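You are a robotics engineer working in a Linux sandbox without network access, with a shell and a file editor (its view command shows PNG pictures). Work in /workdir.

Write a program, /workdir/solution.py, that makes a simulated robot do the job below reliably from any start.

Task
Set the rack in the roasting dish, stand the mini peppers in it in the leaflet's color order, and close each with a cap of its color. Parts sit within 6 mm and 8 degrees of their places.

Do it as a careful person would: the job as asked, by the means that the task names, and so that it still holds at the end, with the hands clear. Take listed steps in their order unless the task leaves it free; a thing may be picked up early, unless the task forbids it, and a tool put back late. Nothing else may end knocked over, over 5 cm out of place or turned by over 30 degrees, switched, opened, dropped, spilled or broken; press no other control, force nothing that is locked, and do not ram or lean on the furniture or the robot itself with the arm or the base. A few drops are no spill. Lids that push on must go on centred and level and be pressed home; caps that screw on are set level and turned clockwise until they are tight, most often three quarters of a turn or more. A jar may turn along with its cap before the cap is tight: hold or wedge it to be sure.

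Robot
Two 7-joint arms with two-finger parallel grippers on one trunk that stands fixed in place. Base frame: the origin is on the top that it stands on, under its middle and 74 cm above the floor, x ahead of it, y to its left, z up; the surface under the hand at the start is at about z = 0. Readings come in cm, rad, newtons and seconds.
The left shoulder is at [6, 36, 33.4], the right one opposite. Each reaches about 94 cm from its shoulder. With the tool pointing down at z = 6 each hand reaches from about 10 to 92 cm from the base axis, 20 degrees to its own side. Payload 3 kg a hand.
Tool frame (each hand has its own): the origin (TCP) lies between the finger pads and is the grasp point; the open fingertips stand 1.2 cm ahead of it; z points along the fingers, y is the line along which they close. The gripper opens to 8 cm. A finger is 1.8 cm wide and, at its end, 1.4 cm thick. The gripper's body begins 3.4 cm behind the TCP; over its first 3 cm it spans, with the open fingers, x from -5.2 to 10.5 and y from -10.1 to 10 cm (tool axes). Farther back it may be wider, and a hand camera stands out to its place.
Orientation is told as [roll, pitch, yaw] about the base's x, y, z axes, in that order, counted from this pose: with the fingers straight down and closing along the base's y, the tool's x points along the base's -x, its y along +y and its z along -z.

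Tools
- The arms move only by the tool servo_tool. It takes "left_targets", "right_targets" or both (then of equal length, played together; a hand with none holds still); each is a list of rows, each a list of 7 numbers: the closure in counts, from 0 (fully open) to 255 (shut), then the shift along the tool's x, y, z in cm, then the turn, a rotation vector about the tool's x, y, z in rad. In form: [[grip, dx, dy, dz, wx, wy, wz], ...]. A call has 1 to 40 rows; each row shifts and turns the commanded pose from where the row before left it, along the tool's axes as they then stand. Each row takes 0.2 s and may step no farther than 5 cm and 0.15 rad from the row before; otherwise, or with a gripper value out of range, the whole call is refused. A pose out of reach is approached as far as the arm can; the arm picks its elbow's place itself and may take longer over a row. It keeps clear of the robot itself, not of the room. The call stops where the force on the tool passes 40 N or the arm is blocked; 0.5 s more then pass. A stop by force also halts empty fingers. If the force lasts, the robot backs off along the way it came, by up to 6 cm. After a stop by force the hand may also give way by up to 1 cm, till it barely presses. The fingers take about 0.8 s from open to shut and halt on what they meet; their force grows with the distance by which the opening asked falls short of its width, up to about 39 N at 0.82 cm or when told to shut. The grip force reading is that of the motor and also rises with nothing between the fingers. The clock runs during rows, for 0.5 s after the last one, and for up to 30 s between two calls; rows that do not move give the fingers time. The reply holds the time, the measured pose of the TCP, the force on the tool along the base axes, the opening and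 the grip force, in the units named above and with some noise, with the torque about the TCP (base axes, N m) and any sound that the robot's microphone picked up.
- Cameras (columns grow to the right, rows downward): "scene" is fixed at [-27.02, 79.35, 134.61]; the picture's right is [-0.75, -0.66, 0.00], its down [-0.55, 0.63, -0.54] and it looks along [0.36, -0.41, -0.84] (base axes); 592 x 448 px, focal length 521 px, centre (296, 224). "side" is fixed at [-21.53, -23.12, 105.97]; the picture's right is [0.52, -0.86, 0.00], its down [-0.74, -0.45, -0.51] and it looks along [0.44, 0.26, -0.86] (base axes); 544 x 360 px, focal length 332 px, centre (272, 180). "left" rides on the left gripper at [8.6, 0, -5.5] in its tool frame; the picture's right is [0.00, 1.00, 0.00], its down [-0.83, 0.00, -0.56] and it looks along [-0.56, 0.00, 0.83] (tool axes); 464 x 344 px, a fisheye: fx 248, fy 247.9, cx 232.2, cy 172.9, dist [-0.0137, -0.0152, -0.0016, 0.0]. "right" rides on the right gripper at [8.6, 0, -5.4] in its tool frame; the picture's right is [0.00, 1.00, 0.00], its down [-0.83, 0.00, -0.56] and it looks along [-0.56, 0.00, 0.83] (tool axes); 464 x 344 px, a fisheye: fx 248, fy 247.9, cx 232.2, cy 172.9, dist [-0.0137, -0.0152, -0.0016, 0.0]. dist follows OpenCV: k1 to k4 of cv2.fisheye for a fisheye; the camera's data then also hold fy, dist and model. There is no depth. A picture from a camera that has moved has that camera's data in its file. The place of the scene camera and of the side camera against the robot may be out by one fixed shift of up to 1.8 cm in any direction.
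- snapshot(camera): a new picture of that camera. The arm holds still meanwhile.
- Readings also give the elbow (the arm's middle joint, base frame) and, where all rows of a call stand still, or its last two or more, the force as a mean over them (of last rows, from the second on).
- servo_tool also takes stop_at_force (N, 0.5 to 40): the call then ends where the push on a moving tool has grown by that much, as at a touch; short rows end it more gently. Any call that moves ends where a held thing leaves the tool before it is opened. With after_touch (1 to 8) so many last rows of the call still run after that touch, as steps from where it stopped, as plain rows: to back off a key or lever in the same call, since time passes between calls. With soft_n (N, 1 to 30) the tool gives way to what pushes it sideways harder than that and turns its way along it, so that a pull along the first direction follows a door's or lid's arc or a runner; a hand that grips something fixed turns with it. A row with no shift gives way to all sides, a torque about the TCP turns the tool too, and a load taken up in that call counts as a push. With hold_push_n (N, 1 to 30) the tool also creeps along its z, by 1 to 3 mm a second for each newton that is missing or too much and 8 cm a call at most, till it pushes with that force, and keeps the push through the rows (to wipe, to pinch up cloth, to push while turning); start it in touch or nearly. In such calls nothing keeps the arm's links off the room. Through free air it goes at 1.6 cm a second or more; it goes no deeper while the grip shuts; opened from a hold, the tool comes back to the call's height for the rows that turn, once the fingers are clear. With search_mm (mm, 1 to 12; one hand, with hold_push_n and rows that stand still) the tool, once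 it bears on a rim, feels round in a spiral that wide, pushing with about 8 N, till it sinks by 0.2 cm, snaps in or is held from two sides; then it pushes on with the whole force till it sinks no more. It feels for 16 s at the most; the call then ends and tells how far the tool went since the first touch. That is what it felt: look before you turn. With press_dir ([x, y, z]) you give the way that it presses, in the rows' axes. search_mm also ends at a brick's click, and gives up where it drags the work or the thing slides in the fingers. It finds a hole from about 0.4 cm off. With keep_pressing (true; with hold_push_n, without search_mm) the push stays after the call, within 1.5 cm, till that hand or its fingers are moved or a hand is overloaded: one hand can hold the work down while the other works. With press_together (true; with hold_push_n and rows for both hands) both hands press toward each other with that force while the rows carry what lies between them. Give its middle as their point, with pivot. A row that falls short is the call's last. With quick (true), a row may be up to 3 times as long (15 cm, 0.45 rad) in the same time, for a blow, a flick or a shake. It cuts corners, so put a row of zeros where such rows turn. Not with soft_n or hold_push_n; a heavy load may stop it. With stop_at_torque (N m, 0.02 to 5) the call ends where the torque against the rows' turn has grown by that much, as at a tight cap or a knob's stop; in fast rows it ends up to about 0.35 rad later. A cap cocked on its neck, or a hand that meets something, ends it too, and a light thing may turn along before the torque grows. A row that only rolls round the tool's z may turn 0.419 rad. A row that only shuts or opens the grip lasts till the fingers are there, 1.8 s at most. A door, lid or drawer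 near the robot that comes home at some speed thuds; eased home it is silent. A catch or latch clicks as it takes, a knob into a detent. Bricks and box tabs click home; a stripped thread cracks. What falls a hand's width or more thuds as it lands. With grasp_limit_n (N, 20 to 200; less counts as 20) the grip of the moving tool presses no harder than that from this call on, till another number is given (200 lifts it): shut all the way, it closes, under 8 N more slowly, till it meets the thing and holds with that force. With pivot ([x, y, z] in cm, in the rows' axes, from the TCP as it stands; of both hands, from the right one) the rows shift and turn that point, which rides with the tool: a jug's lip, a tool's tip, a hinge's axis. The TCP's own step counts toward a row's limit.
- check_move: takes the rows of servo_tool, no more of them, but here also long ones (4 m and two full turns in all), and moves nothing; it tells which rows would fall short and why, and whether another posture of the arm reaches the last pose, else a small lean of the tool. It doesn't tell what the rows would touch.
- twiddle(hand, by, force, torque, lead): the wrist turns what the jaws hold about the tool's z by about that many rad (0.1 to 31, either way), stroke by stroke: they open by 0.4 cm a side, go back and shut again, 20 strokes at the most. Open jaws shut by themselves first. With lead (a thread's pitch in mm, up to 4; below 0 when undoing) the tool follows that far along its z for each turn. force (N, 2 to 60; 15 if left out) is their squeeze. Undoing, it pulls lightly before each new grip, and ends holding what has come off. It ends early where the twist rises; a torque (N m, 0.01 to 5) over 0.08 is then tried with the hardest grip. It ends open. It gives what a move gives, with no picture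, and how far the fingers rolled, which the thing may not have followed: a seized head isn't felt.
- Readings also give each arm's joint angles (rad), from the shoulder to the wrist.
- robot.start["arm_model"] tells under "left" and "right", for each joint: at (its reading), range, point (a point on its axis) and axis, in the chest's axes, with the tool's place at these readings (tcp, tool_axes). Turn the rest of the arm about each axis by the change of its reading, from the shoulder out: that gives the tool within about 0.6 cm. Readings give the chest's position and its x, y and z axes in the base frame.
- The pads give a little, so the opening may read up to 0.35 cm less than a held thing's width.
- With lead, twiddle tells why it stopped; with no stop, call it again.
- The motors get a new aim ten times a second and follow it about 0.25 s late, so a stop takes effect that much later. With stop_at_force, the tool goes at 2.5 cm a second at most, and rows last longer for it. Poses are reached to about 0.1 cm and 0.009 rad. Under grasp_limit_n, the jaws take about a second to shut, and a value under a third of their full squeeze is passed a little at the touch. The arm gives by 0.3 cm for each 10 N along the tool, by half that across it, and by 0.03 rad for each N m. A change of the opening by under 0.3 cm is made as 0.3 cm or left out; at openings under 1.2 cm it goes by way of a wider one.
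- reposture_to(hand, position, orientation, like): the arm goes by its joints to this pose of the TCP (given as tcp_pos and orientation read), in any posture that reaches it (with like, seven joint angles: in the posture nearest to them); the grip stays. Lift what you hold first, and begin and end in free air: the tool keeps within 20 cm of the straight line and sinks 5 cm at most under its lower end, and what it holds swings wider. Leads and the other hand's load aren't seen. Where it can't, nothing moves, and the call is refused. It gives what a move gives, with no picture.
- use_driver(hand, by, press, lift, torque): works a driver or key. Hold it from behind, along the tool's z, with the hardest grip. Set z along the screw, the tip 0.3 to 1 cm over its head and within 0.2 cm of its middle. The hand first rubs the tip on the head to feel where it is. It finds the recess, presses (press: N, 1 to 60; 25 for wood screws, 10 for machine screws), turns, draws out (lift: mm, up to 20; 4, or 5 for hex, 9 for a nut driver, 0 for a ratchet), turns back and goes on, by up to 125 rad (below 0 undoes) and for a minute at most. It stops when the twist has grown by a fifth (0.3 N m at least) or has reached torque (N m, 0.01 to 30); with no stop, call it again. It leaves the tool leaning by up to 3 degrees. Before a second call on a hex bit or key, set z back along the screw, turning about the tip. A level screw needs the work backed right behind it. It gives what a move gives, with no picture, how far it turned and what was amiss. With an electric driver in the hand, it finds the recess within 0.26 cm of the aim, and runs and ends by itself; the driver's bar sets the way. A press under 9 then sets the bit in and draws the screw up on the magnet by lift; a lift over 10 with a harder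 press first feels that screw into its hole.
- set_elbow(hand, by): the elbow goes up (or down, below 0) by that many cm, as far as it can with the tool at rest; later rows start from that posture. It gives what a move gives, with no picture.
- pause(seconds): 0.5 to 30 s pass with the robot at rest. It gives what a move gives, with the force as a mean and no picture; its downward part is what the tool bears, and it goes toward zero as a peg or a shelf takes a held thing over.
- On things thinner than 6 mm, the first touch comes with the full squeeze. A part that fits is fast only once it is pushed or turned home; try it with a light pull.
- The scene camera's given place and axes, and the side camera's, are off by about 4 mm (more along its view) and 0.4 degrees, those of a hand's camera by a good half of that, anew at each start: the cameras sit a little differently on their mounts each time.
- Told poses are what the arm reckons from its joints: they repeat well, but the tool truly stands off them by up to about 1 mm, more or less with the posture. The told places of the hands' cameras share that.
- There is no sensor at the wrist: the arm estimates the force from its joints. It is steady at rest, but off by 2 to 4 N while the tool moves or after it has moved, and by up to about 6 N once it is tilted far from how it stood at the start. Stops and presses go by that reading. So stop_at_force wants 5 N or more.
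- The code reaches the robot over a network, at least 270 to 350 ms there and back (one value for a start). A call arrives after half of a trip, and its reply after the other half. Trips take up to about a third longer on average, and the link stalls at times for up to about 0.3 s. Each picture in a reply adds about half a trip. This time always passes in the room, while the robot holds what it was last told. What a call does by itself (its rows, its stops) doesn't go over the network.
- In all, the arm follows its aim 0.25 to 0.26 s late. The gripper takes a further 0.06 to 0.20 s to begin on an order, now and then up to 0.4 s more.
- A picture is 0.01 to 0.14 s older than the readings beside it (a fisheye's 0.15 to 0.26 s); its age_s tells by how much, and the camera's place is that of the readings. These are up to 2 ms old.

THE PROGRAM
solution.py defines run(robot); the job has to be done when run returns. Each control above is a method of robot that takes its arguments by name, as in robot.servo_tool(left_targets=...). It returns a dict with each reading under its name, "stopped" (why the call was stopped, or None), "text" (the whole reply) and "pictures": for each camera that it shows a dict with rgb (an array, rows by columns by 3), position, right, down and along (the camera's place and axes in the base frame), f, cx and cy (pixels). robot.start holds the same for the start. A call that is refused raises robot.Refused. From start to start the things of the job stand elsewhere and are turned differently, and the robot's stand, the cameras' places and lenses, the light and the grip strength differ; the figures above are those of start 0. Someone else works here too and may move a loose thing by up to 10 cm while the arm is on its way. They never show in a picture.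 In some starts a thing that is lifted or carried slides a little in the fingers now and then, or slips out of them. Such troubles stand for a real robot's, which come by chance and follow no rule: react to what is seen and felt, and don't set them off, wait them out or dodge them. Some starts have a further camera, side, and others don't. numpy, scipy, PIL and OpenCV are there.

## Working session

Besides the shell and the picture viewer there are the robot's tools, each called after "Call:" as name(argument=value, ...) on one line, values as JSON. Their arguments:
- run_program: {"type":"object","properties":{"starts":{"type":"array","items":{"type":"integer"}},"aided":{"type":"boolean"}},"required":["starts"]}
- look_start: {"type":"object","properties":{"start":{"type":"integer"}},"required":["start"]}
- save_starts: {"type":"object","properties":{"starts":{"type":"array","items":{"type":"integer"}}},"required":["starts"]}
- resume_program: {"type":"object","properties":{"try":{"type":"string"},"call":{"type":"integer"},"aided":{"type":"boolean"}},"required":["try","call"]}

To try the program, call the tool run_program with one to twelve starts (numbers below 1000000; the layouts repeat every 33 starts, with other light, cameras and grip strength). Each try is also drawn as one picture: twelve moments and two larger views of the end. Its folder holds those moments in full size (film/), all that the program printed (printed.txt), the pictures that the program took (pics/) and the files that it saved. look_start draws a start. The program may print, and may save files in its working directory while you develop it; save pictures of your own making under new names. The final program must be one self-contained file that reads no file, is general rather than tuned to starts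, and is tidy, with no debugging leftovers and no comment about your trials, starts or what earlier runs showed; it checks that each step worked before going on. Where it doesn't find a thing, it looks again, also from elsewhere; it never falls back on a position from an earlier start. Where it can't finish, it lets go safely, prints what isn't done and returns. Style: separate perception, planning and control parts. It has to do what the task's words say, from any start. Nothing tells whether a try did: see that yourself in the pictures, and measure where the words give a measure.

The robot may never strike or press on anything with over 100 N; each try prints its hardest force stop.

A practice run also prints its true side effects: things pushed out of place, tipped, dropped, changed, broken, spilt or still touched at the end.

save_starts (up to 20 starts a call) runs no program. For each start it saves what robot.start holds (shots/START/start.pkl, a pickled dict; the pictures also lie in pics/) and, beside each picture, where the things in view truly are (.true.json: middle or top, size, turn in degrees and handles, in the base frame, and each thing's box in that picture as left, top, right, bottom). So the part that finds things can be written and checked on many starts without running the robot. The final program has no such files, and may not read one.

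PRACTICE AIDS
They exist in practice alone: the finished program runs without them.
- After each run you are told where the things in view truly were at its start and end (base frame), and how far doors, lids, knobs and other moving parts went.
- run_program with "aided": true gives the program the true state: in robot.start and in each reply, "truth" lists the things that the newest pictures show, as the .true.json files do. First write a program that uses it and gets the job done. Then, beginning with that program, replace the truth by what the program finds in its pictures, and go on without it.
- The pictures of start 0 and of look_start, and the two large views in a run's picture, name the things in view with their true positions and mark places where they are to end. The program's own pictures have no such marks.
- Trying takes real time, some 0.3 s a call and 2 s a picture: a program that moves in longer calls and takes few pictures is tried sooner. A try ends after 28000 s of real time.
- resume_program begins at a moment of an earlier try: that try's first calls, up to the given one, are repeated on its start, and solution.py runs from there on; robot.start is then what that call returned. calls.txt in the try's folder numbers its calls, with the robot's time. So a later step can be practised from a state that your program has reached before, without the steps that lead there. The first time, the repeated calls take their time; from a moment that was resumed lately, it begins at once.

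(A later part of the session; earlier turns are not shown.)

Call:
run_program(starts=[253,254,255,256,257,258,259,260,261,262,263], aided=true)

```text
start 253: the program ran to its end; ended at 715 s after 352 calls; force stops 0; side effects: none; picture: runs/033_start253/film.png
truly, at the start (base frame, cm): cream roasting dish middle [33.2, 18.8, 1.7], turned -91.0 degrees; steel pepper rack middle [27.0, 59.4, 2.5], turned -90.0 degrees; red mini pepper middle [25.2, -26.6, 3.8], turned 94.0 degrees; red pepper cap middle [49.2, 73.8, 2.9], turned 169.0 degrees; yellow mini pepper middle [36.0, -12.6, 3.8], turned 18.0 degrees; yellow pepper cap middle [48.6, 45.5, 2.9], turned -110.0 degrees; green mini pepper middle [34.5, -39.8, 3.8], turned -114.0 degrees; green pepper cap middle [42.4, 73.2, 2.9], turned -88.0 degrees; orange mini pepper middle [15.9, -27.6, 2.8], turned 111.0 degrees; orange pepper cap middle [57.8, 57.7, 2.3], turned -132.0 degrees; orange mini pepper middle [34.1, -20.6, 3.8], turned 8.0 degrees; orange pepper cap middle [57.6, 44.9, 2.3], turned -11.0 degrees; green mini pepper middle [15.4, -17.2, 2.8], turned 34.0 degrees; green pepper cap middle [44.2, 54.1, 2.9], turned 109.0 degrees; yellow mini pepper middle [20.6, -37.9, 3.8], turned 157.0 degrees; yellow pepper cap middle [58.1, 72.9, 2.3], turned -19.0 degrees
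truly, at the end (base frame, cm): cream roasting dish middle [33.2, 18.8, 1.7], turned -91.0 degrees; steel pepper rack middle [33.2, 18.8, 2.9], turned -91.0 degrees; red mini pepper middle [28.5, 6.7, 3.2], turned 35.0 degrees; red pepper cap middle [28.5, 6.5, 7.3], turned 154.0 degrees; yellow mini pepper middle [37.6, 22.6, 3.2], turned 20.0 degrees; yellow pepper cap middle [37.6, 22.7, 7.3], turned -158.0 degrees; green mini pepper middle [37.4, 14.7, 3.2], turned -110.0 degrees; green pepper cap middle [29.1, 22.8, 7.3], turned -155.0 degrees; orange mini pepper middle [37.1, 6.8, 3.2], turned 9.0 degrees; orange pepper cap middle [29.2, 30.7, 7.3], turned 78.0 degrees; orange mini pepper middle [29.2, 30.7, 3.2], turned 148.0 degrees; orange pepper cap middle [37.2, 6.7, 7.3], turned -23.0 degrees; green mini pepper middle [29.2, 22.9, 3.2], turned -4.0 degrees; green pepper cap middle [37.6, 14.6, 7.3], turned 7.0 degrees; yellow mini pepper middle [28.6, 14.7, 3.2], turned 98.0 degrees; yellow pepper cap middle [28.7, 14.8, 7.3], turned 53.0 degrees
#352 The job is done.
cpu 77 pics 75 t 714.4 MB 312

start 254: the program ran to its end; ended at 806 s after 369 calls; force stops 0; side effects: none; picture: runs/033_start254/film.png
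truly, at the start (base frame, cm): cream roasting dish middle [30.5, 18.0, 1.7], turned -89.0 degrees; steel pepper rack middle [27.2, 59.1, 2.5], turned -86.0 degrees; red mini pepper middle [14.9, -16.9, 2.8], turned 62.0 degrees; red pepper cap middle [52.0, 54.6, 2.9], turned -90.0 degrees; yellow mini pepper middle [33.3, -10.5, 3.8], turned -65.0 degrees; yellow pepper cap middle [44.0, 46.9, 2.9], turned -50.0 degrees; green mini pepper middle [31.0, -45.8, 2.3], turned 20.0 degrees; green pepper cap middle [42.6, 71.7, 2.9], turned 51.0 degrees; orange mini pepper middle [24.7, -26.5, 3.8], turned -15.0 degrees; orange pepper cap middle [52.0, 62.4, 2.9], turned 30.0 degrees; orange mini pepper middle [33.3, -18.5, 3.8], turned 10.0 degrees; orange pepper cap middle [54.8, 43.7, 2.9], turned 147.0 degrees; green mini pepper middle [25.2, -7.2, 3.8], turned -159.0 degrees; green pepper cap middle [44.0, 54.6, 2.9], turned 110.0 degrees; yellow mini pepper middle [21.5, -36.4, 3.8], turned -63.0 degrees; yellow pepper cap middle [54.9, 76.3, 2.1], turned -135.0 degrees
truly, at the end (base frame, cm): cream roasting dish middle [30.5, 18.0, 1.7], turned -89.0 degrees; steel pepper rack middle [30.5, 18.1, 2.9], turned -89.0 degrees; red mini pepper middle [34.6, 30.3, 3.2], turned 86.0 degrees; red pepper cap middle [34.8, 30.2, 7.3], turned -4.0 degrees; yellow mini pepper middle [26.4, 14.1, 3.2], turned -96.0 degrees; yellow pepper cap middle [34.9, 22.0, 7.3], turned -57.0 degrees; green mini pepper middle [35.0, 14.1, 3.2], turned -30.0 degrees; green pepper cap middle [26.3, 22.1, 7.3], turned -120.0 degrees; orange mini pepper middle [26.0, 30.1, 3.2], turned -75.0 degrees; orange pepper cap middle [35.1, 6.1, 7.3], turned -100.0 degrees; orange mini pepper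 middle [35.1, 6.0, 3.2], turned 9.0 degrees; orange pepper cap middle [26.0, 30.1, 7.3], turned -18.0 degrees; green mini pepper middle [26.2, 22.0, 3.2], turned -106.0 degrees; green pepper cap middle [34.9, 14.1, 7.3], turned 16.0 degrees; yellow mini pepper middle [34.8, 22.0, 3.2], turned -58.0 degrees; yellow pepper cap middle [26.4, 14.0, 7.3], turned -129.0 degrees
#194 Trying again: the green pepper could not be set down there.
#259 Trying again: the fingers closed to 0.0 cm on the red cap.
#369 The job is done.
cpu 86 pics 81 t 805.6 MB 322

start 255: the program ran to its end; ended at 834 s after 398 calls; force stops 0; side effects: none; picture: runs/033_start255/film.png
truly, at the start (base frame, cm): cream roasting dish middle [30.4, 17.1, 1.7], turned -88.0 degrees; steel pepper rack middle [28.2, 62.2, 2.5], turned -99.0 degrees; red mini pepper middle [15.0, -26.7, 2.8], turned 104.0 degrees; red pepper cap middle [55.1, 54.9, 2.9], turned -96.0 degrees; yellow mini pepper middle [33.1, -9.9, 3.8], turned -39.0 degrees; yellow pepper cap middle [46.4, 48.0, 2.9], turned -56.0 degrees; green mini pepper middle [37.3, -46.4, 2.3], turned -168.0 degrees; green pepper cap middle [48.3, 73.5, 2.9], turned 5.0 degrees; orange mini pepper middle [23.9, -24.6, 3.8], turned 171.0 degrees; orange pepper cap middle [55.9, 62.6, 2.9], turned 24.0 degrees; orange mini pepper middle [32.4, -19.9, 3.8], turned 159.0 degrees; orange pepper cap middle [56.7, 47.5, 2.9], turned 14.0 degrees; green mini pepper middle [16.0, -12.9, 2.8], turned 21.0 degrees; green pepper cap middle [47.2, 55.7, 2.9], turned 104.0 degrees; yellow mini pepper middle [27.5, -37.7, 3.8], turned -12.0 degrees; yellow pepper cap middle [56.7, 70.3, 2.9], turned 144.0 degrees
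truly, at the end (base frame, cm): cream roasting dish middle [30.4, 17.1, 1.7], turned -88.0 degrees; steel pepper rack middle [30.5, 17.2, 2.9], turned -88.0 degrees; red mini pepper middle [26.8, 5.2, 3.2], turned -66.0 degrees; red pepper cap middle [26.7, 5.3, 7.3], turned 41.0 degrees; yellow mini pepper middle [34.7, 21.4, 3.2], turned 14.0 degrees; yellow pepper cap middle [34.7, 21.5, 7.3], turned -69.0 degrees; green mini pepper middle [34.9, 13.3, 3.2], turned -161.0 degrees; green pepper cap middle [26.0, 21.0, 7.3], turned 149.0 degrees; orange mini pepper middle [35.1, 5.4, 3.2], turned 175.0 degrees; orange pepper cap middle [25.5, 29.0, 7.3], turned -104.0 degrees; orange mini pepper middle [25.7, 28.9, 3.2], turned 136.0 degrees; orange pepper cap middle [35.0, 5.3, 7.3], turned -60.0 degrees; green mini pepper middle [26.1, 21.2, 3.2], turned -89.0 degrees; green pepper cap middle [34.8, 13.4, 7.3], turned -13.0 degrees; yellow mini pepper middle [26.3, 13.0, 3.2], turned 55.0 degrees; yellow pepper cap middle [26.4, 13.1, 7.3], turned -75.0 degrees
#217 Trying again: the green pepper could not be set down there.
#398 The job is done.
cpu 95 pics 89 t 834.1 MB 326

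start 256: the program ran to its end; ended at 772 s after 372 calls; force stops 0; side effects: none; picture: runs/033_start256/film.png
truly, at the start (base frame, cm): cream roasting dish middle [30.3, 11.5, 1.7], turned -90.0 degrees; steel pepper rack middle [27.5, 54.6, 2.5], turned -87.0 degrees; red mini pepper middle [16.4, -28.2, 2.8], turned 19.0 degrees; red pepper cap middle [54.6, 48.6, 2.9], turned -25.0 degrees; yellow mini pepper middle [35.6, -14.2, 3.8], turned -9.0 degrees; yellow pepper cap middle [44.0, 41.9, 2.9], turned -50.0 degrees; green mini pepper middle [34.4, -41.4, 3.8], turned 18.0 degrees; green pepper cap middle [44.0, 65.1, 2.9], turned -10.0 degrees; orange mini pepper middle [24.7, -31.5, 3.8], turned -15.0 degrees; orange pepper cap middle [52.0, 57.4, 2.9], turned 30.0 degrees; orange mini pepper middle [33.3, -23.5, 3.8], turned 10.0 degrees; orange pepper cap middle [54.6, 38.9, 2.9], turned -61.0 degrees; green mini pepper middle [17.5, -14.1, 2.8], turned -26.0 degrees; green pepper cap middle [44.0, 49.6, 2.9], turned 110.0 degrees; yellow mini pepper middle [27.1, -49.4, 2.3], turned 2.0 degrees; yellow pepper cap middle [55.3, 68.7, 2.9], turned -141.0 degrees
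truly, at the end (base frame, cm): cream roasting dish middle [30.3, 11.5, 1.7], turned -90.0 degrees; steel pepper rack middle [30.3, 11.5, 2.9], turned -90.0 degrees; red mini pepper middle [26.3, -0.5, 3.2], turned -142.0 degrees; red pepper cap middle [26.1, -0.4, 7.3], turned -45.0 degrees; yellow mini pepper middle [26.2, 7.7, 3.2], turned -37.0 degrees; yellow pepper cap middle [26.1, 7.6, 7.3], turned -138.0 degrees; green mini pepper middle [34.7, 7.4, 3.2], turned 4.0 degrees; green pepper cap middle [26.0, 15.6, 7.3], turned 37.0 degrees; orange mini pepper middle [26.0, 23.4, 3.2], turned -95.0 degrees; orange pepper cap middle [26.0, 23.4, 7.3], turned -71.0 degrees; orange mini pepper middle [34.6, -0.6, 3.2], turned 39.0 degrees; orange pepper cap middle [34.7, -0.5, 7.3], turned 175.0 degrees; green mini pepper middle [26.2, 15.6, 3.2], turned -33.0 degrees; green pepper cap middle [34.6, 7.4, 7.3], turned 31.0 degrees; yellow mini pepper middle [34.7, 15.4, 3.2], turned -49.0 degrees; yellow pepper cap middle [34.5, 15.4, 7.3], turned -16.0 degrees
#79 Trying again: the fingers closed to 0.0 cm on the green pepper.
#372 The job is done.
cpu 98 pics 87 t 771.6 MB 317

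start 257: the program ran to its end; ended at 740 s after 353 calls; force stops 0; side effects: none; picture: runs/033_start257/film.png
truly, at the start (base frame, cm): cream roasting dish middle [27.1, 23.4, 1.7], turned -90.0 degrees; steel pepper rack middle [22.8, 65.4, 2.5], turned -91.0 degrees; red mini pepper middle [10.7, -17.2, 2.8], turned 84.0 degrees; red pepper cap middle [47.8, 59.5, 2.9], turned -92.0 degrees; yellow mini pepper middle [28.9, -1.8, 3.8], turned -80.0 degrees; yellow pepper cap middle [39.7, 52.0, 2.9], turned -52.0 degrees; green mini pepper middle [32.7, -31.3, 3.8], turned -89.0 degrees; green pepper cap middle [40.4, 75.3, 2.9], turned -12.0 degrees; orange mini pepper middle [17.7, -11.1, 3.8], turned -177.0 degrees; orange pepper cap middle [48.1, 67.3, 2.9], turned 28.0 degrees; orange mini pepper middle [28.3, -13.5, 3.8], turned 10.0 degrees; orange pepper cap middle [47.6, 51.8, 2.9], turned 68.0 degrees; green mini pepper middle [15.2, -3.3, 3.8], turned 17.0 degrees; green pepper cap middle [39.9, 59.8, 2.9], turned 108.0 degrees; yellow mini pepper middle [19.0, -40.5, 2.3], turned -173.0 degrees; yellow pepper cap middle [51.0, 78.5, 2.9], turned 16.0 degrees
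truly, at the end (base frame, cm): cream roasting dish middle [27.1, 23.4, 1.7], turned -90.0 degrees; steel pepper rack middle [27.0, 23.3, 2.9], turned -90.0 degrees; red mini pepper middle [22.9, 11.6, 3.2], turned 37.0 degrees; red pepper cap middle [22.7, 11.5, 7.3], turned 113.0 degrees; yellow mini pepper middle [22.6, 19.3, 3.2], turned -72.0 degrees; yellow pepper cap middle [31.4, 27.5, 7.3], turned -126.0 degrees; green mini pepper middle [22.8, 27.4, 3.2], turned -154.0 degrees; green pepper cap middle [22.7, 27.3, 7.3], turned -117.0 degrees; orange mini pepper middle [31.5, 11.4, 3.2], turned 153.0 degrees; orange pepper cap middle [31.5, 11.6, 7.3], turned -51.0 degrees; orange mini pepper middle [22.8, 35.4, 3.2], turned -63.0 degrees; orange pepper cap middle [22.6, 35.5, 7.3], turned -150.0 degrees; green mini pepper middle [31.4, 19.5, 3.2], turned 64.0 degrees; green pepper cap middle [31.3, 19.6, 7.3], turned -4.0 degrees; yellow mini pepper middle [31.5, 27.3, 3.2], turned 66.0 degrees; yellow pepper cap middle [22.6, 19.3, 7.3], turned -114.0 degrees
#353 The job is done.
cpu 87 pics 75 t 739.7 MB 311

start 258: the program ran to its end; ended at 657 s after 318 calls; force stops 0; side effects: none; picture: runs/033_start258/film.png
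truly, at the start (base frame, cm): cream roasting dish middle [31.3, 19.0, 1.7], turned -86.0 degrees; steel pepper rack middle [27.3, 60.4, 2.5], turned -97.0 degrees; red mini pepper middle [25.1, -10.8, 3.8], turned 73.0 degrees; red pepper cap middle [57.5, 54.4, 2.4], turned -173.0 degrees; yellow mini pepper middle [37.9, -6.4, 3.8], turned 8.0 degrees; yellow pepper cap middle [44.0, 46.9, 2.9], turned -50.0 degrees; green mini pepper middle [36.6, -45.4, 2.3], turned -12.0 degrees; green pepper cap middle [43.4, 72.1, 2.9], turned 75.0 degrees; orange mini pepper middle [24.7, -26.5, 3.8], turned -15.0 degrees; orange pepper cap middle [51.9, 62.4, 2.9], turned 30.0 degrees; orange mini pepper middle [35.9, -15.0, 3.8], turned 52.0 degrees; orange pepper cap middle [52.4, 43.8, 2.9], turned -13.0 degrees; green mini pepper middle [15.5, -21.6, 2.8], turned -122.0 degrees; green pepper cap middle [44.0, 54.6, 2.9], turned 110.0 degrees; yellow mini pepper middle [22.1, -38.1, 3.8], turned -177.0 degrees; yellow pepper cap middle [52.7, 76.4, 2.3], turned -110.0 degrees
truly, at the end (base frame, cm): cream roasting dish middle [31.3, 19.0, 1.7], turned -86.0 degrees; steel pepper rack middle [31.4, 18.9, 2.9], turned -86.0 degrees; red mini pepper middle [34.7, 31.3, 3.2], turned 129.0 degrees; red pepper cap middle [27.7, 6.8, 7.3], turned -21.0 degrees; yellow mini pepper middle [35.4, 23.5, 3.2], turned 71.0 degrees; yellow pepper cap middle [35.4, 23.5, 7.3], turned -20.0 degrees; green mini pepper middle [35.9, 15.3, 3.2], turned 158.0 degrees; green pepper cap middle [26.7, 22.6, 7.3], turned -45.0 degrees; orange mini pepper middle [26.0, 30.5, 3.2], turned -63.0 degrees; orange pepper cap middle [26.0, 30.7, 7.3], turned -55.0 degrees; orange mini pepper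 middle [36.4, 7.3, 3.2], turned 59.0 degrees; orange pepper cap middle [36.4, 7.2, 7.3], turned -58.0 degrees; green mini pepper middle [26.6, 22.7, 3.2], turned -168.0 degrees; green pepper cap middle [35.8, 15.3, 7.3], turned 46.0 degrees; yellow mini pepper middle [27.2, 14.5, 3.2], turned 69.0 degrees; yellow pepper cap middle [27.3, 14.6, 7.3], turned -105.0 degrees
#318 The job is done.
cpu 83 pics 73 t 656.4 MB 315

start 259: the program ran to its end; ended at 1017 s after 493 calls; force stops 0; side effects: none; picture: runs/033_start259/film.png
truly, at the start (base frame, cm): cream roasting dish middle [25.5, 23.0, 1.7], turned -90.0 degrees; steel pepper rack middle [22.4, 64.0, 2.5], turned -95.0 degrees; red mini pepper middle [19.7, -13.5, 3.8], turned -90.0 degrees; red pepper cap middle [47.7, 58.5, 2.9], turned -175.0 degrees; yellow mini pepper middle [38.8, -3.2, 2.3], turned -102.0 degrees; yellow pepper cap middle [41.0, 50.8, 2.9], turned 162.0 degrees; green mini pepper middle [30.4, -31.7, 3.8], turned 37.0 degrees; green pepper cap middle [38.2, 81.1, 2.3], turned 64.0 degrees; orange mini pepper middle [11.0, -10.1, 2.8], turned 98.0 degrees; orange pepper cap middle [47.0, 67.4, 2.9], turned 30.0 degrees; orange mini pepper middle [28.3, -13.5, 3.8], turned 10.0 degrees; orange pepper cap middle [52.6, 50.6, 2.3], turned 97.0 degrees; green mini pepper middle [19.7, -5.5, 3.8], turned 35.0 degrees; green pepper cap middle [39.0, 59.6, 2.9], turned 110.0 degrees; yellow mini pepper middle [19.3, -26.2, 3.8], turned 146.0 degrees; yellow pepper cap middle [48.0, 77.6, 2.9], turned -8.0 degrees
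truly, at the end (base frame, cm): cream roasting dish middle [25.5, 23.0, 1.7], turned -90.0 degrees; steel pepper rack middle [25.4, 22.9, 2.9], turned 90.0 degrees; red mini pepper middle [29.8, 34.7, 3.2], turned -84.0 degrees; red pepper cap middle [20.8, 11.1, 7.3], turned -4.0 degrees; yellow mini pepper middle [29.5, 26.9, 3.2], turned 72.0 degrees; yellow pepper cap middle [29.6, 27.0, 7.3], turned 60.0 degrees; green mini pepper middle [21.2, 26.9, 3.2], turned 12.0 degrees; green pepper cap middle [29.7, 18.9, 7.3], turned 131.0 degrees; orange mini pepper middle [29.7, 10.9, 3.2], turned 130.0 degrees; orange pepper cap middle [20.8, 34.9, 7.3], turned -87.0 degrees; orange mini pepper middle [20.9, 35.0, 3.2], turned -30.0 degrees; orange pepper cap middle [29.6, 10.8, 7.3], turned -89.0 degrees; green mini pepper middle [29.7, 18.9, 3.2], turned 105.0 degrees; green pepper cap middle [21.2, 27.1, 7.3], turned 48.0 degrees; yellow mini pepper middle [21.0, 18.9, 3.2], turned 33.0 degrees; yellow pepper cap middle [20.9, 19.0, 7.3], turned -114.0 degrees
#45 Trying again: the steel rack slipped out of the fingers.
#144 Trying again: the green pepper could not be set down there.
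#181 Trying again: the green pepper slipped out of the fingers.
#460 Trying again: the orange cap could not be set down there.
#493 The job is done.
cpu 112 pics 98 t 1017.0 MB 332

start 260: the program ran to its end; ended at 811 s after 382 calls; force stops 0; side effects: none; picture: runs/033_start260/film.png
truly, at the start (base frame, cm): cream roasting dish middle [31.2, 18.6, 1.7], turned -90.0 degrees; steel pepper rack middle [27.0, 60.7, 2.5], turned -92.0 degrees; red mini pepper middle [23.7, -19.5, 3.8], turned -91.0 degrees; red pepper cap middle [53.1, 58.2, 2.9], turned -146.0 degrees; yellow mini pepper middle [43.8, -9.5, 2.3], turned -92.0 degrees; yellow pepper cap middle [44.0, 46.9, 2.9], turned -50.0 degrees; green mini pepper middle [31.7, -46.9, 2.3], turned -8.0 degrees; green pepper cap middle [44.0, 70.2, 2.9], turned -10.0 degrees; orange mini pepper middle [23.5, -27.5, 3.8], turned -16.0 degrees; orange pepper cap middle [55.9, 67.3, 2.9], turned 76.0 degrees; orange mini pepper middle [43.6, -20.3, 2.3], turned 74.0 degrees; orange pepper cap middle [55.6, 44.3, 2.9], turned -169.0 degrees; green mini pepper middle [15.4, -11.3, 2.8], turned -141.0 degrees; green pepper cap middle [44.0, 54.6, 2.9], turned 110.0 degrees; yellow mini pepper middle [21.2, -39.6, 3.8], turned 2.0 degrees; yellow pepper cap middle [54.7, 76.4, 2.3], turned -56.0 degrees
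truly, at the end (base frame, cm): cream roasting dish middle [31.2, 18.6, 1.7], turned -90.0 degrees; steel pepper rack middle [31.0, 18.5, 2.9], turned -90.0 degrees; red mini pepper middle [26.6, 6.7, 3.2], turned -79.0 degrees; red pepper cap middle [26.7, 6.6, 7.3], turned -46.0 degrees; yellow mini pepper middle [35.6, 22.6, 3.2], turned 56.0 degrees; yellow pepper cap middle [35.4, 22.6, 7.3], turned -78.0 degrees; green mini pepper middle [35.3, 14.5, 3.2], turned -106.0 degrees; green pepper cap middle [35.3, 14.6, 7.3], turned -50.0 degrees; orange mini pepper middle [26.8, 30.4, 3.2], turned -85.0 degrees; orange pepper cap middle [26.9, 30.3, 7.3], turned 4.0 degrees; orange mini pepper middle [35.2, 6.7, 3.2], turned 122.0 degrees; orange pepper cap middle [35.2, 6.5, 7.3], turned 136.0 degrees; green mini pepper middle [26.9, 22.4, 3.2], turned -165.0 degrees; green pepper cap middle [26.7, 22.4, 7.3], turned 44.0 degrees; yellow mini pepper middle [26.5, 14.5, 3.2], turned -109.0 degrees; yellow pepper cap middle [26.4, 14.3, 7.3], turned 38.0 degrees
#382 The job is done.
cpu 92 pics 79 t 810.7 MB 315

start 261: the program ran to its end; ended at 728 s after 340 calls; force stops 0; side effects: none; picture: runs/033_start261/film.png
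truly, at the start (base frame, cm): cream roasting dish middle [32.0, 19.1, 1.7], turned -92.0 degrees; steel pepper rack middle [28.8, 58.4, 2.5], turned -91.0 degrees; red mini pepper middle [15.7, -20.8, 2.8], turned 128.0 degrees; red pepper cap middle [52.0, 54.6, 2.9], turned -90.0 degrees; yellow mini pepper middle [43.9, -8.2, 2.3], turned -112.0 degrees; yellow pepper cap middle [44.0, 46.9, 2.9], turned -50.0 degrees; green mini pepper middle [44.7, -18.4, 2.3], turned 66.0 degrees; green pepper cap middle [44.0, 70.1, 2.9], turned -10.0 degrees; orange mini pepper middle [24.7, -26.5, 3.8], turned -15.0 degrees; orange pepper cap middle [52.0, 62.4, 2.9], turned 30.0 degrees; orange mini pepper middle [29.4, -16.4, 3.8], turned 97.0 degrees; orange pepper cap middle [57.6, 47.7, 2.3], turned 95.0 degrees; green mini pepper middle [21.3, -7.3, 3.8], turned 3.0 degrees; green pepper cap middle [44.0, 54.6, 2.9], turned 110.0 degrees; yellow mini pepper middle [21.2, -37.6, 3.8], turned 51.0 degrees; yellow pepper cap middle [53.6, 74.4, 2.9], turned 16.0 degrees
truly, at the end (base frame, cm): cream roasting dish middle [32.0, 19.1, 1.7], turned -92.0 degrees; steel pepper rack middle [32.0, 18.9, 2.9], turned -92.0 degrees; red mini pepper middle [36.6, 30.8, 3.2], turned 121.0 degrees; red pepper cap middle [27.2, 7.0, 7.3], turned 121.0 degrees; yellow mini pepper middle [36.6, 22.7, 3.2], turned 21.0 degrees; yellow pepper cap middle [27.4, 14.9, 7.3], turned 176.0 degrees; green mini pepper middle [36.0, 14.8, 3.2], turned -74.0 degrees; green pepper cap middle [27.9, 22.9, 7.3], turned -147.0 degrees; orange mini pepper middle [28.3, 30.9, 3.2], turned -49.0 degrees; orange pepper cap middle [28.4, 31.0, 7.3], turned -38.0 degrees; orange mini pepper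 middle [35.7, 6.8, 3.2], turned 103.0 degrees; orange pepper cap middle [35.6, 6.9, 7.3], turned -139.0 degrees; green mini pepper middle [27.8, 23.0, 3.2], turned 42.0 degrees; green pepper cap middle [36.0, 14.7, 7.3], turned 7.0 degrees; yellow mini pepper middle [27.5, 14.9, 3.2], turned -57.0 degrees; yellow pepper cap middle [36.4, 22.7, 7.3], turned -93.0 degrees
#340 The job is done.
cpu 82 pics 74 t 728.2 MB 317

start 262: the program ran to its end; ended at 860 s after 407 calls; force stops 0; side effects: none; picture: runs/033_start262/film.png
truly, at the start (base frame, cm): cream roasting dish middle [31.8, 16.6, 1.7], turned -85.0 degrees; steel pepper rack middle [27.6, 63.3, 2.5], turned -86.0 degrees; red mini pepper middle [13.5, -17.1, 2.3], turned -103.0 degrees; red pepper cap middle [54.1, 54.9, 2.9], turned 169.0 degrees; yellow mini pepper middle [28.0, -10.0, 3.8], turned -83.0 degrees; yellow pepper cap middle [44.0, 46.9, 2.9], turned -50.0 degrees; green mini pepper middle [35.8, -36.6, 3.8], turned -151.0 degrees; green pepper cap middle [48.9, 76.3, 2.1], turned 173.0 degrees; orange mini pepper middle [24.7, -26.5, 3.8], turned -15.0 degrees; orange pepper cap middle [57.8, 63.8, 2.1], turned 31.0 degrees; orange mini pepper middle [40.3, -15.0, 2.8], turned -67.0 degrees; orange pepper cap middle [52.0, 46.9, 2.9], turned 70.0 degrees; green mini pepper middle [14.8, -8.6, 2.8], turned 171.0 degrees; green pepper cap middle [44.0, 54.6, 2.9], turned 110.0 degrees; yellow mini pepper middle [26.9, -45.8, 2.3], turned -25.0 degrees; yellow pepper cap middle [57.2, 75.7, 2.3], turned 25.0 degrees
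truly, at the end (base frame, cm): cream roasting dish middle [31.8, 16.6, 1.7], turned -85.0 degrees; steel pepper rack middle [31.7, 16.5, 2.9], turned -85.0 degrees; red mini pepper middle [28.5, 4.2, 3.2], turned 98.0 degrees; red pepper cap middle [28.6, 4.1, 7.3], turned 78.0 degrees; yellow mini pepper middle [27.9, 12.0, 3.2], turned -59.0 degrees; yellow pepper cap middle [27.9, 12.0, 7.3], turned -173.0 degrees; green mini pepper middle [36.2, 12.9, 3.2], turned 163.0 degrees; green pepper cap middle [36.3, 13.0, 7.3], turned 119.0 degrees; orange mini pepper middle [37.2, 4.8, 3.2], turned 49.0 degrees; orange pepper cap middle [37.1, 4.9, 7.3], turned -24.0 degrees; orange mini pepper middle [26.6, 28.1, 3.2], turned -99.0 degrees; orange pepper cap middle [26.4, 28.1, 7.3], turned -53.0 degrees; green mini pepper middle [27.0, 20.0, 3.2], turned 92.0 degrees; green pepper cap middle [27.1, 20.1, 7.3], turned 93.0 degrees; yellow mini pepper middle [35.4, 21.0, 3.2], turned -168.0 degrees; yellow pepper cap middle [35.5, 20.9, 7.3], turned 177.0 degrees
#80 Trying again: the green pepper slipped out of the fingers.
#137 Trying again: a finger touched something on its way to the green pepper.
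#175 Trying again: the yellow pepper can't be taken as it lies.
#182 Trying again: the red pepper can't be taken as it lies.
#407 The job is done.
cpu 114 pics 87 t 859.9 MB 326

start 263: the program ran to its end; ended at 710 s after 342 calls; force stops 0; side effects: none; picture: runs/033_start263/film.png
truly, at the start (base frame, cm): cream roasting dish middle [30.6, 18.5, 1.7], turned -83.0 degrees; steel pepper rack middle [29.5, 62.3, 2.5], turned -91.0 degrees; red mini pepper middle [13.5, -23.1, 2.8], turned 52.0 degrees; red pepper cap middle [52.9, 54.2, 2.9], turned -91.0 degrees; yellow mini pepper middle [32.0, -7.6, 3.8], turned -156.0 degrees; yellow pepper cap middle [44.9, 46.6, 2.9], turned -51.0 degrees; green mini pepper middle [32.6, -41.6, 2.8], turned 59.0 degrees; green pepper cap middle [44.7, 73.9, 2.9], turned 133.0 degrees; orange mini pepper middle [22.0, -24.0, 3.8], turned 34.0 degrees; orange pepper cap middle [52.9, 62.0, 2.9], turned 29.0 degrees; orange mini pepper middle [30.0, -18.7, 3.8], turned 12.0 degrees; orange pepper cap middle [58.6, 46.1, 2.3], turned -170.0 degrees; green mini pepper middle [20.6, -8.5, 3.8], turned 163.0 degrees; green pepper cap middle [44.9, 54.3, 2.9], turned 109.0 degrees; yellow mini pepper middle [23.4, -38.4, 3.8], turned 128.0 degrees; yellow pepper cap middle [53.0, 69.8, 2.9], turned 149.0 degrees
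truly, at the end (base frame, cm): cream roasting dish middle [30.6, 18.5, 1.7], turned -83.0 degrees; steel pepper rack middle [30.6, 18.4, 2.9], turned -84.0 degrees; red mini pepper middle [27.5, 6.2, 3.2], turned -31.0 degrees; red pepper cap middle [27.5, 6.3, 7.3], turned -149.0 degrees; yellow mini pepper middle [26.7, 14.1, 3.2], turned -159.0 degrees; yellow pepper cap middle [34.2, 23.2, 7.3], turned -158.0 degrees; green mini pepper middle [26.0, 22.0, 3.2], turned 57.0 degrees; green pepper cap middle [25.9, 22.1, 7.3], turned 51.0 degrees; orange mini pepper middle [24.8, 29.7, 3.2], turned -49.0 degrees; orange pepper cap middle [24.8, 29.8, 7.3], turned -68.0 degrees; orange mini pepper middle [36.2, 7.2, 3.2], turned -27.0 degrees; orange pepper cap middle [36.0, 7.2, 7.3], turned -26.0 degrees; green mini pepper middle [35.4, 15.2, 3.2], turned -169.0 degrees; green pepper cap middle [35.3, 15.1, 7.3], turned 52.0 degrees; yellow mini pepper middle [34.3, 23.1, 3.2], turned 10.0 degrees; yellow pepper cap middle [26.6, 14.2, 7.3], turned -9.0 degrees
#126 Trying again: the right arm found no free way.
#342 The job is done.
cpu 78 pics 75 t 710.2 MB 310
```

```bash
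cd /workdir && cat src/60_transfer.py
```

```text
# ----------------------------------------------------------------------------------------------
# Planning: grips, and where to take a part next
# ----------------------------------------------------------------------------------------------

HOVER, LOW_HOVER, HOVER_PLAY = 9.0, 5.0, 3.0
LEVELS = np.array([0.0, 1.0, 2.5, 4.5, 6.5, HOVER])
SPINS = pose(rotation=turn(UP, np.radians(np.arange(0, 360, 15))))
RELEASE_PLAY, EASY_COST = 1.2, 9.0


@dataclass
class Grips:
    """Ways to hold a part across one width: tool poses in the part's frame, and their costs."""
    tools: np.ndarray
    width: float
    costs: np.ndarray


def side_grips(heights, width, contact, lean=0.0, straight_cost=0.0):
    """Grips across the part's axis at every pitch. The pads touch it contact ahead of the TCP;
    lean moves that spot toward the lower corner of pitched pads."""
    pitch, height = grid(np.radians(np.arange(-180, 180, 10)), heights).T
    turned = turn((0, 1, 0), pitch) @ TOOL_DOWN
    spot = np.stack(np.broadcast_arrays(-lean * np.sin(pitch) * (np.cos(pitch) > 0), 0.0, contact), -1)
    tools = pose(np.outer(height, UP) - (turned @ spot[..., None])[..., 0], turned)
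    return Grips(tools, width, 0.5 * np.abs(height - heights[0]) + straight_cost * (np.abs(np.sin(pitch)) < 0.1))


def knob_grips():
    grips = side_grips((4.0,), 2 * KNOB_RADIUS, 0.4)
    return Grips((SPINS[:, None] @ grips.tools).reshape(-1, 4, 4), grips.width, np.tile(grips.costs, len(SPINS)))


def end_grips():
    """Grips of a pepper from its bottom to its mouth, deep and shallow, at twice as many spins."""
    turned = [((0, 0, 1), (side, 0, 0), (0, side, 0)) for side in (1, -1)]
    tools = [pose(rotation=turn(UP, spin)) @ pose((-short, 0, PEPPER_HEIGHT / 2), turned)
             for short, spin in grid((0.2, 0.8), np.radians((0, 7.5)))]
    return Grips(np.concatenate(tools), PEPPER_HEIGHT, np.repeat((1.0, 2.0), 4))


# Pads that lie straight along a pepper's ribs are apt to cling to it.
GRIPS = {RACK: [knob_grips()], PEPPER: [side_grips((3.9, 4.5, 3.2), 4.9, 0.4, straight_cost=1.5), end_grips()],
         CAP: [side_grips((1.05,), 4.6, 0.7, lean=0.9)]}
HIGH_CAP_GRIPS = [side_grips((1.45,), 4.6, 0.7, lean=0.9)]      # they keep off the pepper under a cap


def skewed_styles(amount, cost):
    skews = amount * np.array([(0.2, 0, 0), (-0.2, 0, 0), (0, 0, 0.25), (0, 0, -0.25)])
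    return [(1.9, pose(rotation=skew), rise, cost + 1.5 * (rise < HOVER))
            for skew in Rotation.from_rotvec(skews).as_matrix() for rise in (HOVER, LOW_HOVER)]


# Ways to come at a part, in groups from roomy to cramped: (play of the fingers, their skew, rise, cost).
PICK_STYLES = ([(2.4, pose(), HOVER, 0.0), (1.4, pose(), HOVER, 1.0)],
               [(1.9, pose(), LOW_HOVER, 3.0)] + skewed_styles(1.0, 4.0), skewed_styles(1.8, 10.0))


@dataclass
class Stop:
    """One end of a transfer: the tool's pose, the posture a rise above it and the fingers' opening."""
    hand: str
    tool: np.ndarray
    hover: np.ndarray
    rise: float
    gap: float
    part_pose: np.ndarray
    cost: float
    skew: np.ndarray = field(default_factory=pose)      # of the fingers; the part turns by it as they close


@dataclass
class Transfer:
    part: Part
    pick: Stop
    place: Stop
    width: float
    cost: float


@dataclass
class Move:
    """A transfer and its end: a hole, one of some poses aside, or for the rack the dish."""
    transfer: Transfer
    hole: int = None
    aside: np.ndarray = None

    def goals(self, world, part):
        """The poses at which the part may be left as the world now stands; None if there is none."""
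        if part.shape is RACK:
            return spun(RACK, raised(world.dish, DISH_FLOOR))
        if any(part is world.seated(part.shape, hole) for hole in range(len(HOLES))):
            return None
        if self.aside is not None:
            return self.aside
        if part.shape is not world.next_shape() or part.colour != world.order[self.hole]:
            return None
        return spun(part.shape, world.aim(part.shape, self.hole))


def on_a_pepper(shape, T):
    return shape is CAP and T[2, 3] > DISH_FLOOR + RACK_TOP + 1.0


def spun(shape, T):
    """The poses that are as good as this one for a part of that shape."""
    if shape is RACK:
        return T @ SPINS[::len(SPINS) // 2]
    return (T if tilt_of(T) < 0.01 else axis_pose(T[:3, 3], T[:3, 2])) @ SPINS


def approaches(space, tools, gap, rise, shunned):
    """For each tool pose: the cost of coming down onto it from so far above, and the posture to start from."""
    costs, hovers = np.full(len(tools), np.inf), np.zeros((len(tools), 7))
    spheres = hand_balls(gap)
    keep = np.flatnonzero((tools[:, 2, 2] < -0.3) & (np.abs(tools[:, 2, 1]) < 0.35))
    room = np.full(len(keep), np.inf)
    for level in LEVELS * rise / HOVER:
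        here = space.hand_room(raised(tools[keep], level), spheres)
        room = np.minimum(room, here + (0.5 if level == 0 else 0))
        keep, room = keep[here > 0.1], room[here > 0.1]
    index, q, strain = space.stances(tools[keep], rolls=24)
    total = (strain + 0.5 * travel(q, space.q) + 4.0 * np.maximum(1.0 - room[index], 0) ** 2
             + 3.0 * (1 + tools[keep[index], 2, 2]) + 4.0 * np.abs(tools[keep[index], 2, 1])
             + 0.03 * np.maximum(-np.sign(space.arm.shoulder[1]) * tools[keep[index], 1, 3], 0))
    order = np.lexsort((total, index))
    best = order[np.arange(len(order)) - np.searchsorted(index[order], index[order]) < 3]
    index, q, total = keep[index[best]], q[best], total[best]
    if len(index) == 0:
        return costs, hovers
    above = raised(tools[index], rise)
    way_up = space.arm.follow(q, above)
    room = space.arm_room(way_up[:, 1::2]).min(1)
    reached = np.linalg.norm(space.arm.forward(way_up[:, -1])[0][:, :3, 3] - above[:, :3, 3], axis=1) < 0.2
    total += 2.0 * np.maximum(travel(way_up[:, -1], q) - 0.6, 0) + 0.25 * np.maximum(2.0 - room, 0) ** 2
    total += 1.0 * ~space.arm.akin(way_up[:, -1], space.q, HOVER_PLAY)
    for posture in shunned:
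        tool = space.arm.forward(posture)[0]
        alike = (np.abs(dot(above[:, :3, 1], tool[:3, 1])) > 0.9) & (dot(above[:, :3, 2], tool[:3, 2]) > 0.9)
        total += 2.5 * (alike & (np.linalg.norm(above[:, :3, 3] - tool[:3, 3], axis=1) < 2.5))
        total += 2.5 * (travel(way_up[:, -1], posture) < 0.4)
    good = np.flatnonzero(reached & (room > 0) & (space.arm.slack(way_up).min(1) > 0.1))
    for k in good[np.argsort(-total[good])]:
        costs[index[k]], hovers[index[k]] = total[k], way_up[k, -1]
    return costs, hovers


class Planner:
    """Plans transfers in a given world. The arm that isn't used is taken to be at rest."""

    def __init__(self, arms, postures, rests, shunned):
        self.arms, self.postures, self.rests, self.shunned = arms, postures, rests, shunned
        self.known_picks = {}

    def space(self, world, hand):
        return Space(self.arms, hand, {**self.rests, hand: self.postures[hand]}, world_solids(world))

    def stops(self, world, hand, poses, grips, gap, rise=HOVER):
        """For each grip: the best stop with the part at one of the poses, or None."""
        tools, gap = poses[:, None] @ grips, min(gap, FULL_GAP)
        costs, hovers = approaches(self.space(world, hand), tools.reshape(-1, 4, 4), gap, rise, self.shunned[hand])
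        costs, hovers = costs.reshape(tools.shape[:2]), hovers.reshape(*tools.shape[:2], 7)
        return [Stop(hand, tools[i, j], hovers[i, j], rise, gap, poses[i], costs[i, j])
                if costs[i, j] < np.inf else None for j, i in enumerate(costs.argmin(0))]

    def picks(self, world, hand, part, grips):
        """For each grip: the best stop that takes the part, in the roomiest style that can."""
        def stops(play, skew, rise, cost):
            return [stop and replace(stop, cost=stop.cost + cost, skew=skew)
                    for stop in self.stops(world, hand, poses, grips.tools @ skew, grips.width + play, rise)]

        key = (hand, part, id(grips))
        if key not in self.known_picks:
            poses = part.pose[None] if part.shape is RACK else spun(part.shape, part.pose)
            if on_a_pepper(part.shape, part.pose):
                poses = poses[np.abs(poses[:, 2, 1]) < 0.13]    # both pads level with its rim
            for styles in PICK_STYLES:
                self.known_picks[key] = [cheapest(alike) for alike in zip(*(stops(*style) for style in styles))]
                if any(self.known_picks[key]) or part.shape is RACK:
                    break
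        return self.known_picks[key]

    def places(self, world, hand, part, grips, width, goals):
        """For each grip: the best stop that leaves the part at one of the goals."""
        world = world.without(part)
        others = [solid for other in world.parts for solid in part_solids(other)]
        lowered = np.stack([placed(raised(goals, level), part_balls(part.shape)) for level in LEVELS])
        free = clearance(others, lowered).min(0) > -0.3
        if not free.any():
            return [None] * len(grips)
        return self.stops(world, hand, goals[free], grips, width + RELEASE_PLAY)

    def place(self, world, hand, part, grip, width, goals):
        """The best stop for a part that is held; a pepper or a cap may lean a little, as it rights itself."""
        if part.shape is RACK:
            return self.places(world, hand, part, grip[None], width, goals)[0]
        grip = pose(rotation=turn(UP, np.pi / 2 - np.arctan2(grip[1, 1], grip[0, 1]))) @ grip
        middle = part.shape.middle * UP
        for angles in ((0.0,), (-0.06, 0.06), (-0.12, 0.12)):
            leans = pose(middle, turn((0, 1, 0), angles)) @ pose(-middle)
            stop = cheapest(self.places(world, hand, part, leans @ grip, width, goals))
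            if stop:
                return stop
        return None

    def can_place(self, world, part, goals):
        """Whether any grip at all could leave the part at one of the goals."""
        return any(any(self.places(world, hand, part, grips.tools, grips.width, goals))
                   for grips in GRIPS[part.shape] for hand in HANDS)

    def transfer(self, world, part, goals, hands=HANDS):
        """The cheapest way to carry the part to one of the goals in one go: (pick, place, width)."""
        best, least = None, np.inf
        ways = HIGH_CAP_GRIPS if on_a_pepper(part.shape, part.pose) else GRIPS[part.shape]
        for hand in hands:
            reach = np.linalg.norm(np.vstack([part.centre, goals[0, :3, 3]]) - self.arms[hand].shoulder, axis=1)
            for grips in ways if reach.max() < 94 else ():
                picks = self.picks(world, hand, part, grips)
                usable = [j for j, pick in enumerate(picks) if pick]
                places = self.places(world, hand, part, grips.tools[usable], grips.width, goals) if usable else ()
                for j, place in zip(usable, places):
                    cost = picks[j].cost + grips.costs[j] + place.cost if place else np.inf
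                    if cost < least:
                        best, least = Transfer(part, picks[j], place, grips.width, cost), cost
        return best

    def way(self, world, part, goals, stages, limit):
        """The first transfer on a way to the goals with so many stops between, and its goals."""
        if stages == 0:
            transfer = self.transfer(world, part, goals)
            return (transfer, goals) if transfer and transfer.cost < limit else None
        for between in set_down_poses(world, part, self.arms, goals[0, :3, 3], upright=stages == 1):
            transfer = self.transfer(world, part, between)
            if transfer and transfer.cost < limit:
                moved = replace(part, pose=come_to_rest(part, transfer.place.part_pose))
                later = replace(world, parts=world.without(part).parts + [moved])
                if self.way(later, moved, goals, stages - 1, limit):
                    return transfer, between
        return None

    def next_move(self, world):
        """The handiest move that brings the job on; failing that, one that gets a part out of the way."""
        shape = world.next_shape()
        if shape is RACK:
            in_the_way = [part for part in world.parts
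                          if world.in_dish(part) or within(world.rack, RACK_HALF, part.centre)]
            transfer = self.transfer(world, world.rack_part(), spun(RACK, raised(world.dish, DISH_FLOOR)))
            return self.move_aside(world, in_the_way) or (transfer and Move(transfer))
        holes = sorted(world.open_holes(shape), key=lambda hole: min(
            np.linalg.norm(world.seat(PEPPER, hole)[:2, 3] - arm.shoulder[:2]) for arm in self.arms.values()))
        pairs = [(part, hole) for hole in holes for part in world.loose(shape) if part.colour == world.order[hole]]
        for stages, limit in ((0, EASY_COST), (1, EASY_COST), (0, 2 * EASY_COST), (1, 2 * EASY_COST),
                              (2, 2 * EASY_COST), (0, np.inf), (1, np.inf), (2, np.inf)):
            for part, hole in list(pairs):
                goals = spun(shape, world.aim(shape, hole))
                if (stages, limit) == (1, EASY_COST) and not self.can_place(world, part, goals):
                    pairs.remove((part, hole))
                elif way := self.way(world, part, goals, stages, limit):
                    return Move(way[0], aside=way[1]) if stages else Move(way[0], hole=hole)
        return self.move_aside(world, sorted(world.loose(shape), key=world.in_dish, reverse=True))

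    def move_aside(self, world, parts):
        for part in parts:
            for upright in (True, False):
                for goals in set_down_poses(world, part, self.arms, part.centre, upright):
                    transfer = self.transfer(world, part, goals)
                    if transfer:
                        return Move(transfer, aside=goals)
        return None


def cheapest(stops):
    return min(filter(None, stops), key=lambda stop: stop.cost, default=None)


def come_to_rest(part, T):
    """Where a part that is let go at a pose ends: a slightly tilted one rights itself."""
    if tilt_of(T) > 1.2:
        return T
    return pose((*T[:2, 3], body_points(replace(part, pose=T))[:, 2].min()))


def free_spots(world, part, arms, toward, count=5):
    """Level, roomy spots (x, y, height) on or beside the boards, handy for a part bound for a point."""
    spots = grid(np.arange(16, 62, 2), np.arange(-56, 84, 2), [0])
    near, level = np.zeros(len(spots), bool), np.ones(len(spots), bool)
    for half, board in world.boards:
        inside = within(board, np.array(half) - 3.0, spots)
        near |= within(board, np.array(half) + (4.0, 14.0), spots)
        level &= inside | ~within(board, np.array(half) + 4.5, spots)
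        spots[inside, 2] = BOARD_TOP
    spots = spots[near & level]
    obstacles = world_solids(replace(world.without(part), boards=[]))[1:]
    room = clearance(obstacles, balls(spots + 2.5 * UP, 2.6)[:, None], limit=10.0)
    radius = np.array([np.linalg.norm(spots[:, :2] - arm.shoulder[:2], axis=1) for arm in arms.values()])
    cost = (0.03 * (np.linalg.norm(spots - part.centre, axis=1) + np.linalg.norm(spots - toward, axis=1))
            - 0.4 * room + 0.15 * np.maximum(34 - radius.min(0), 0))
    spots, chosen = spots[room > 2.5][np.argsort(cost[room > 2.5])], []
    while len(spots) and len(chosen) < count:
        chosen.append(spots[0])
        spots = spots[np.linalg.norm(spots - spots[0], axis=1) > 9.0]
    return chosen


def resting_at(part, spot, tilt, headings):
    """Poses of a part that just touches a spot with its axis so far tilted toward the headings."""
    T = pose(rotation=turn((0, 1, 0), tilt))
    lowest, centre = body_points(replace(part, pose=T))[:, 2].min(), replace(part, pose=T).centre
    T[:3, 3] = -centre[0], 0, -lowest
    return pose(spot) @ headings @ T


def set_down_poses(world, part, arms, toward, upright):
    """Sets of poses, best first, at which a part could be put down to take it anew."""
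    spots = free_spots(world, part, arms, toward)
    if upright:
        for tilt in (0.0, 0.25) if part.shape is PEPPER else (0.0, 0.45, 0.9):
            for spot in spots:
                yield np.concatenate([resting_at(part, spot, way * tilt, SPINS) for way in {1, -1 if tilt else 1}])
    elif part.shape is PEPPER:
        for spot in spots[:3]:
            for heading in SPINS[::4]:
                yield spun(PEPPER, resting_at(part, spot, PEPPER.rests[1], heading))
```

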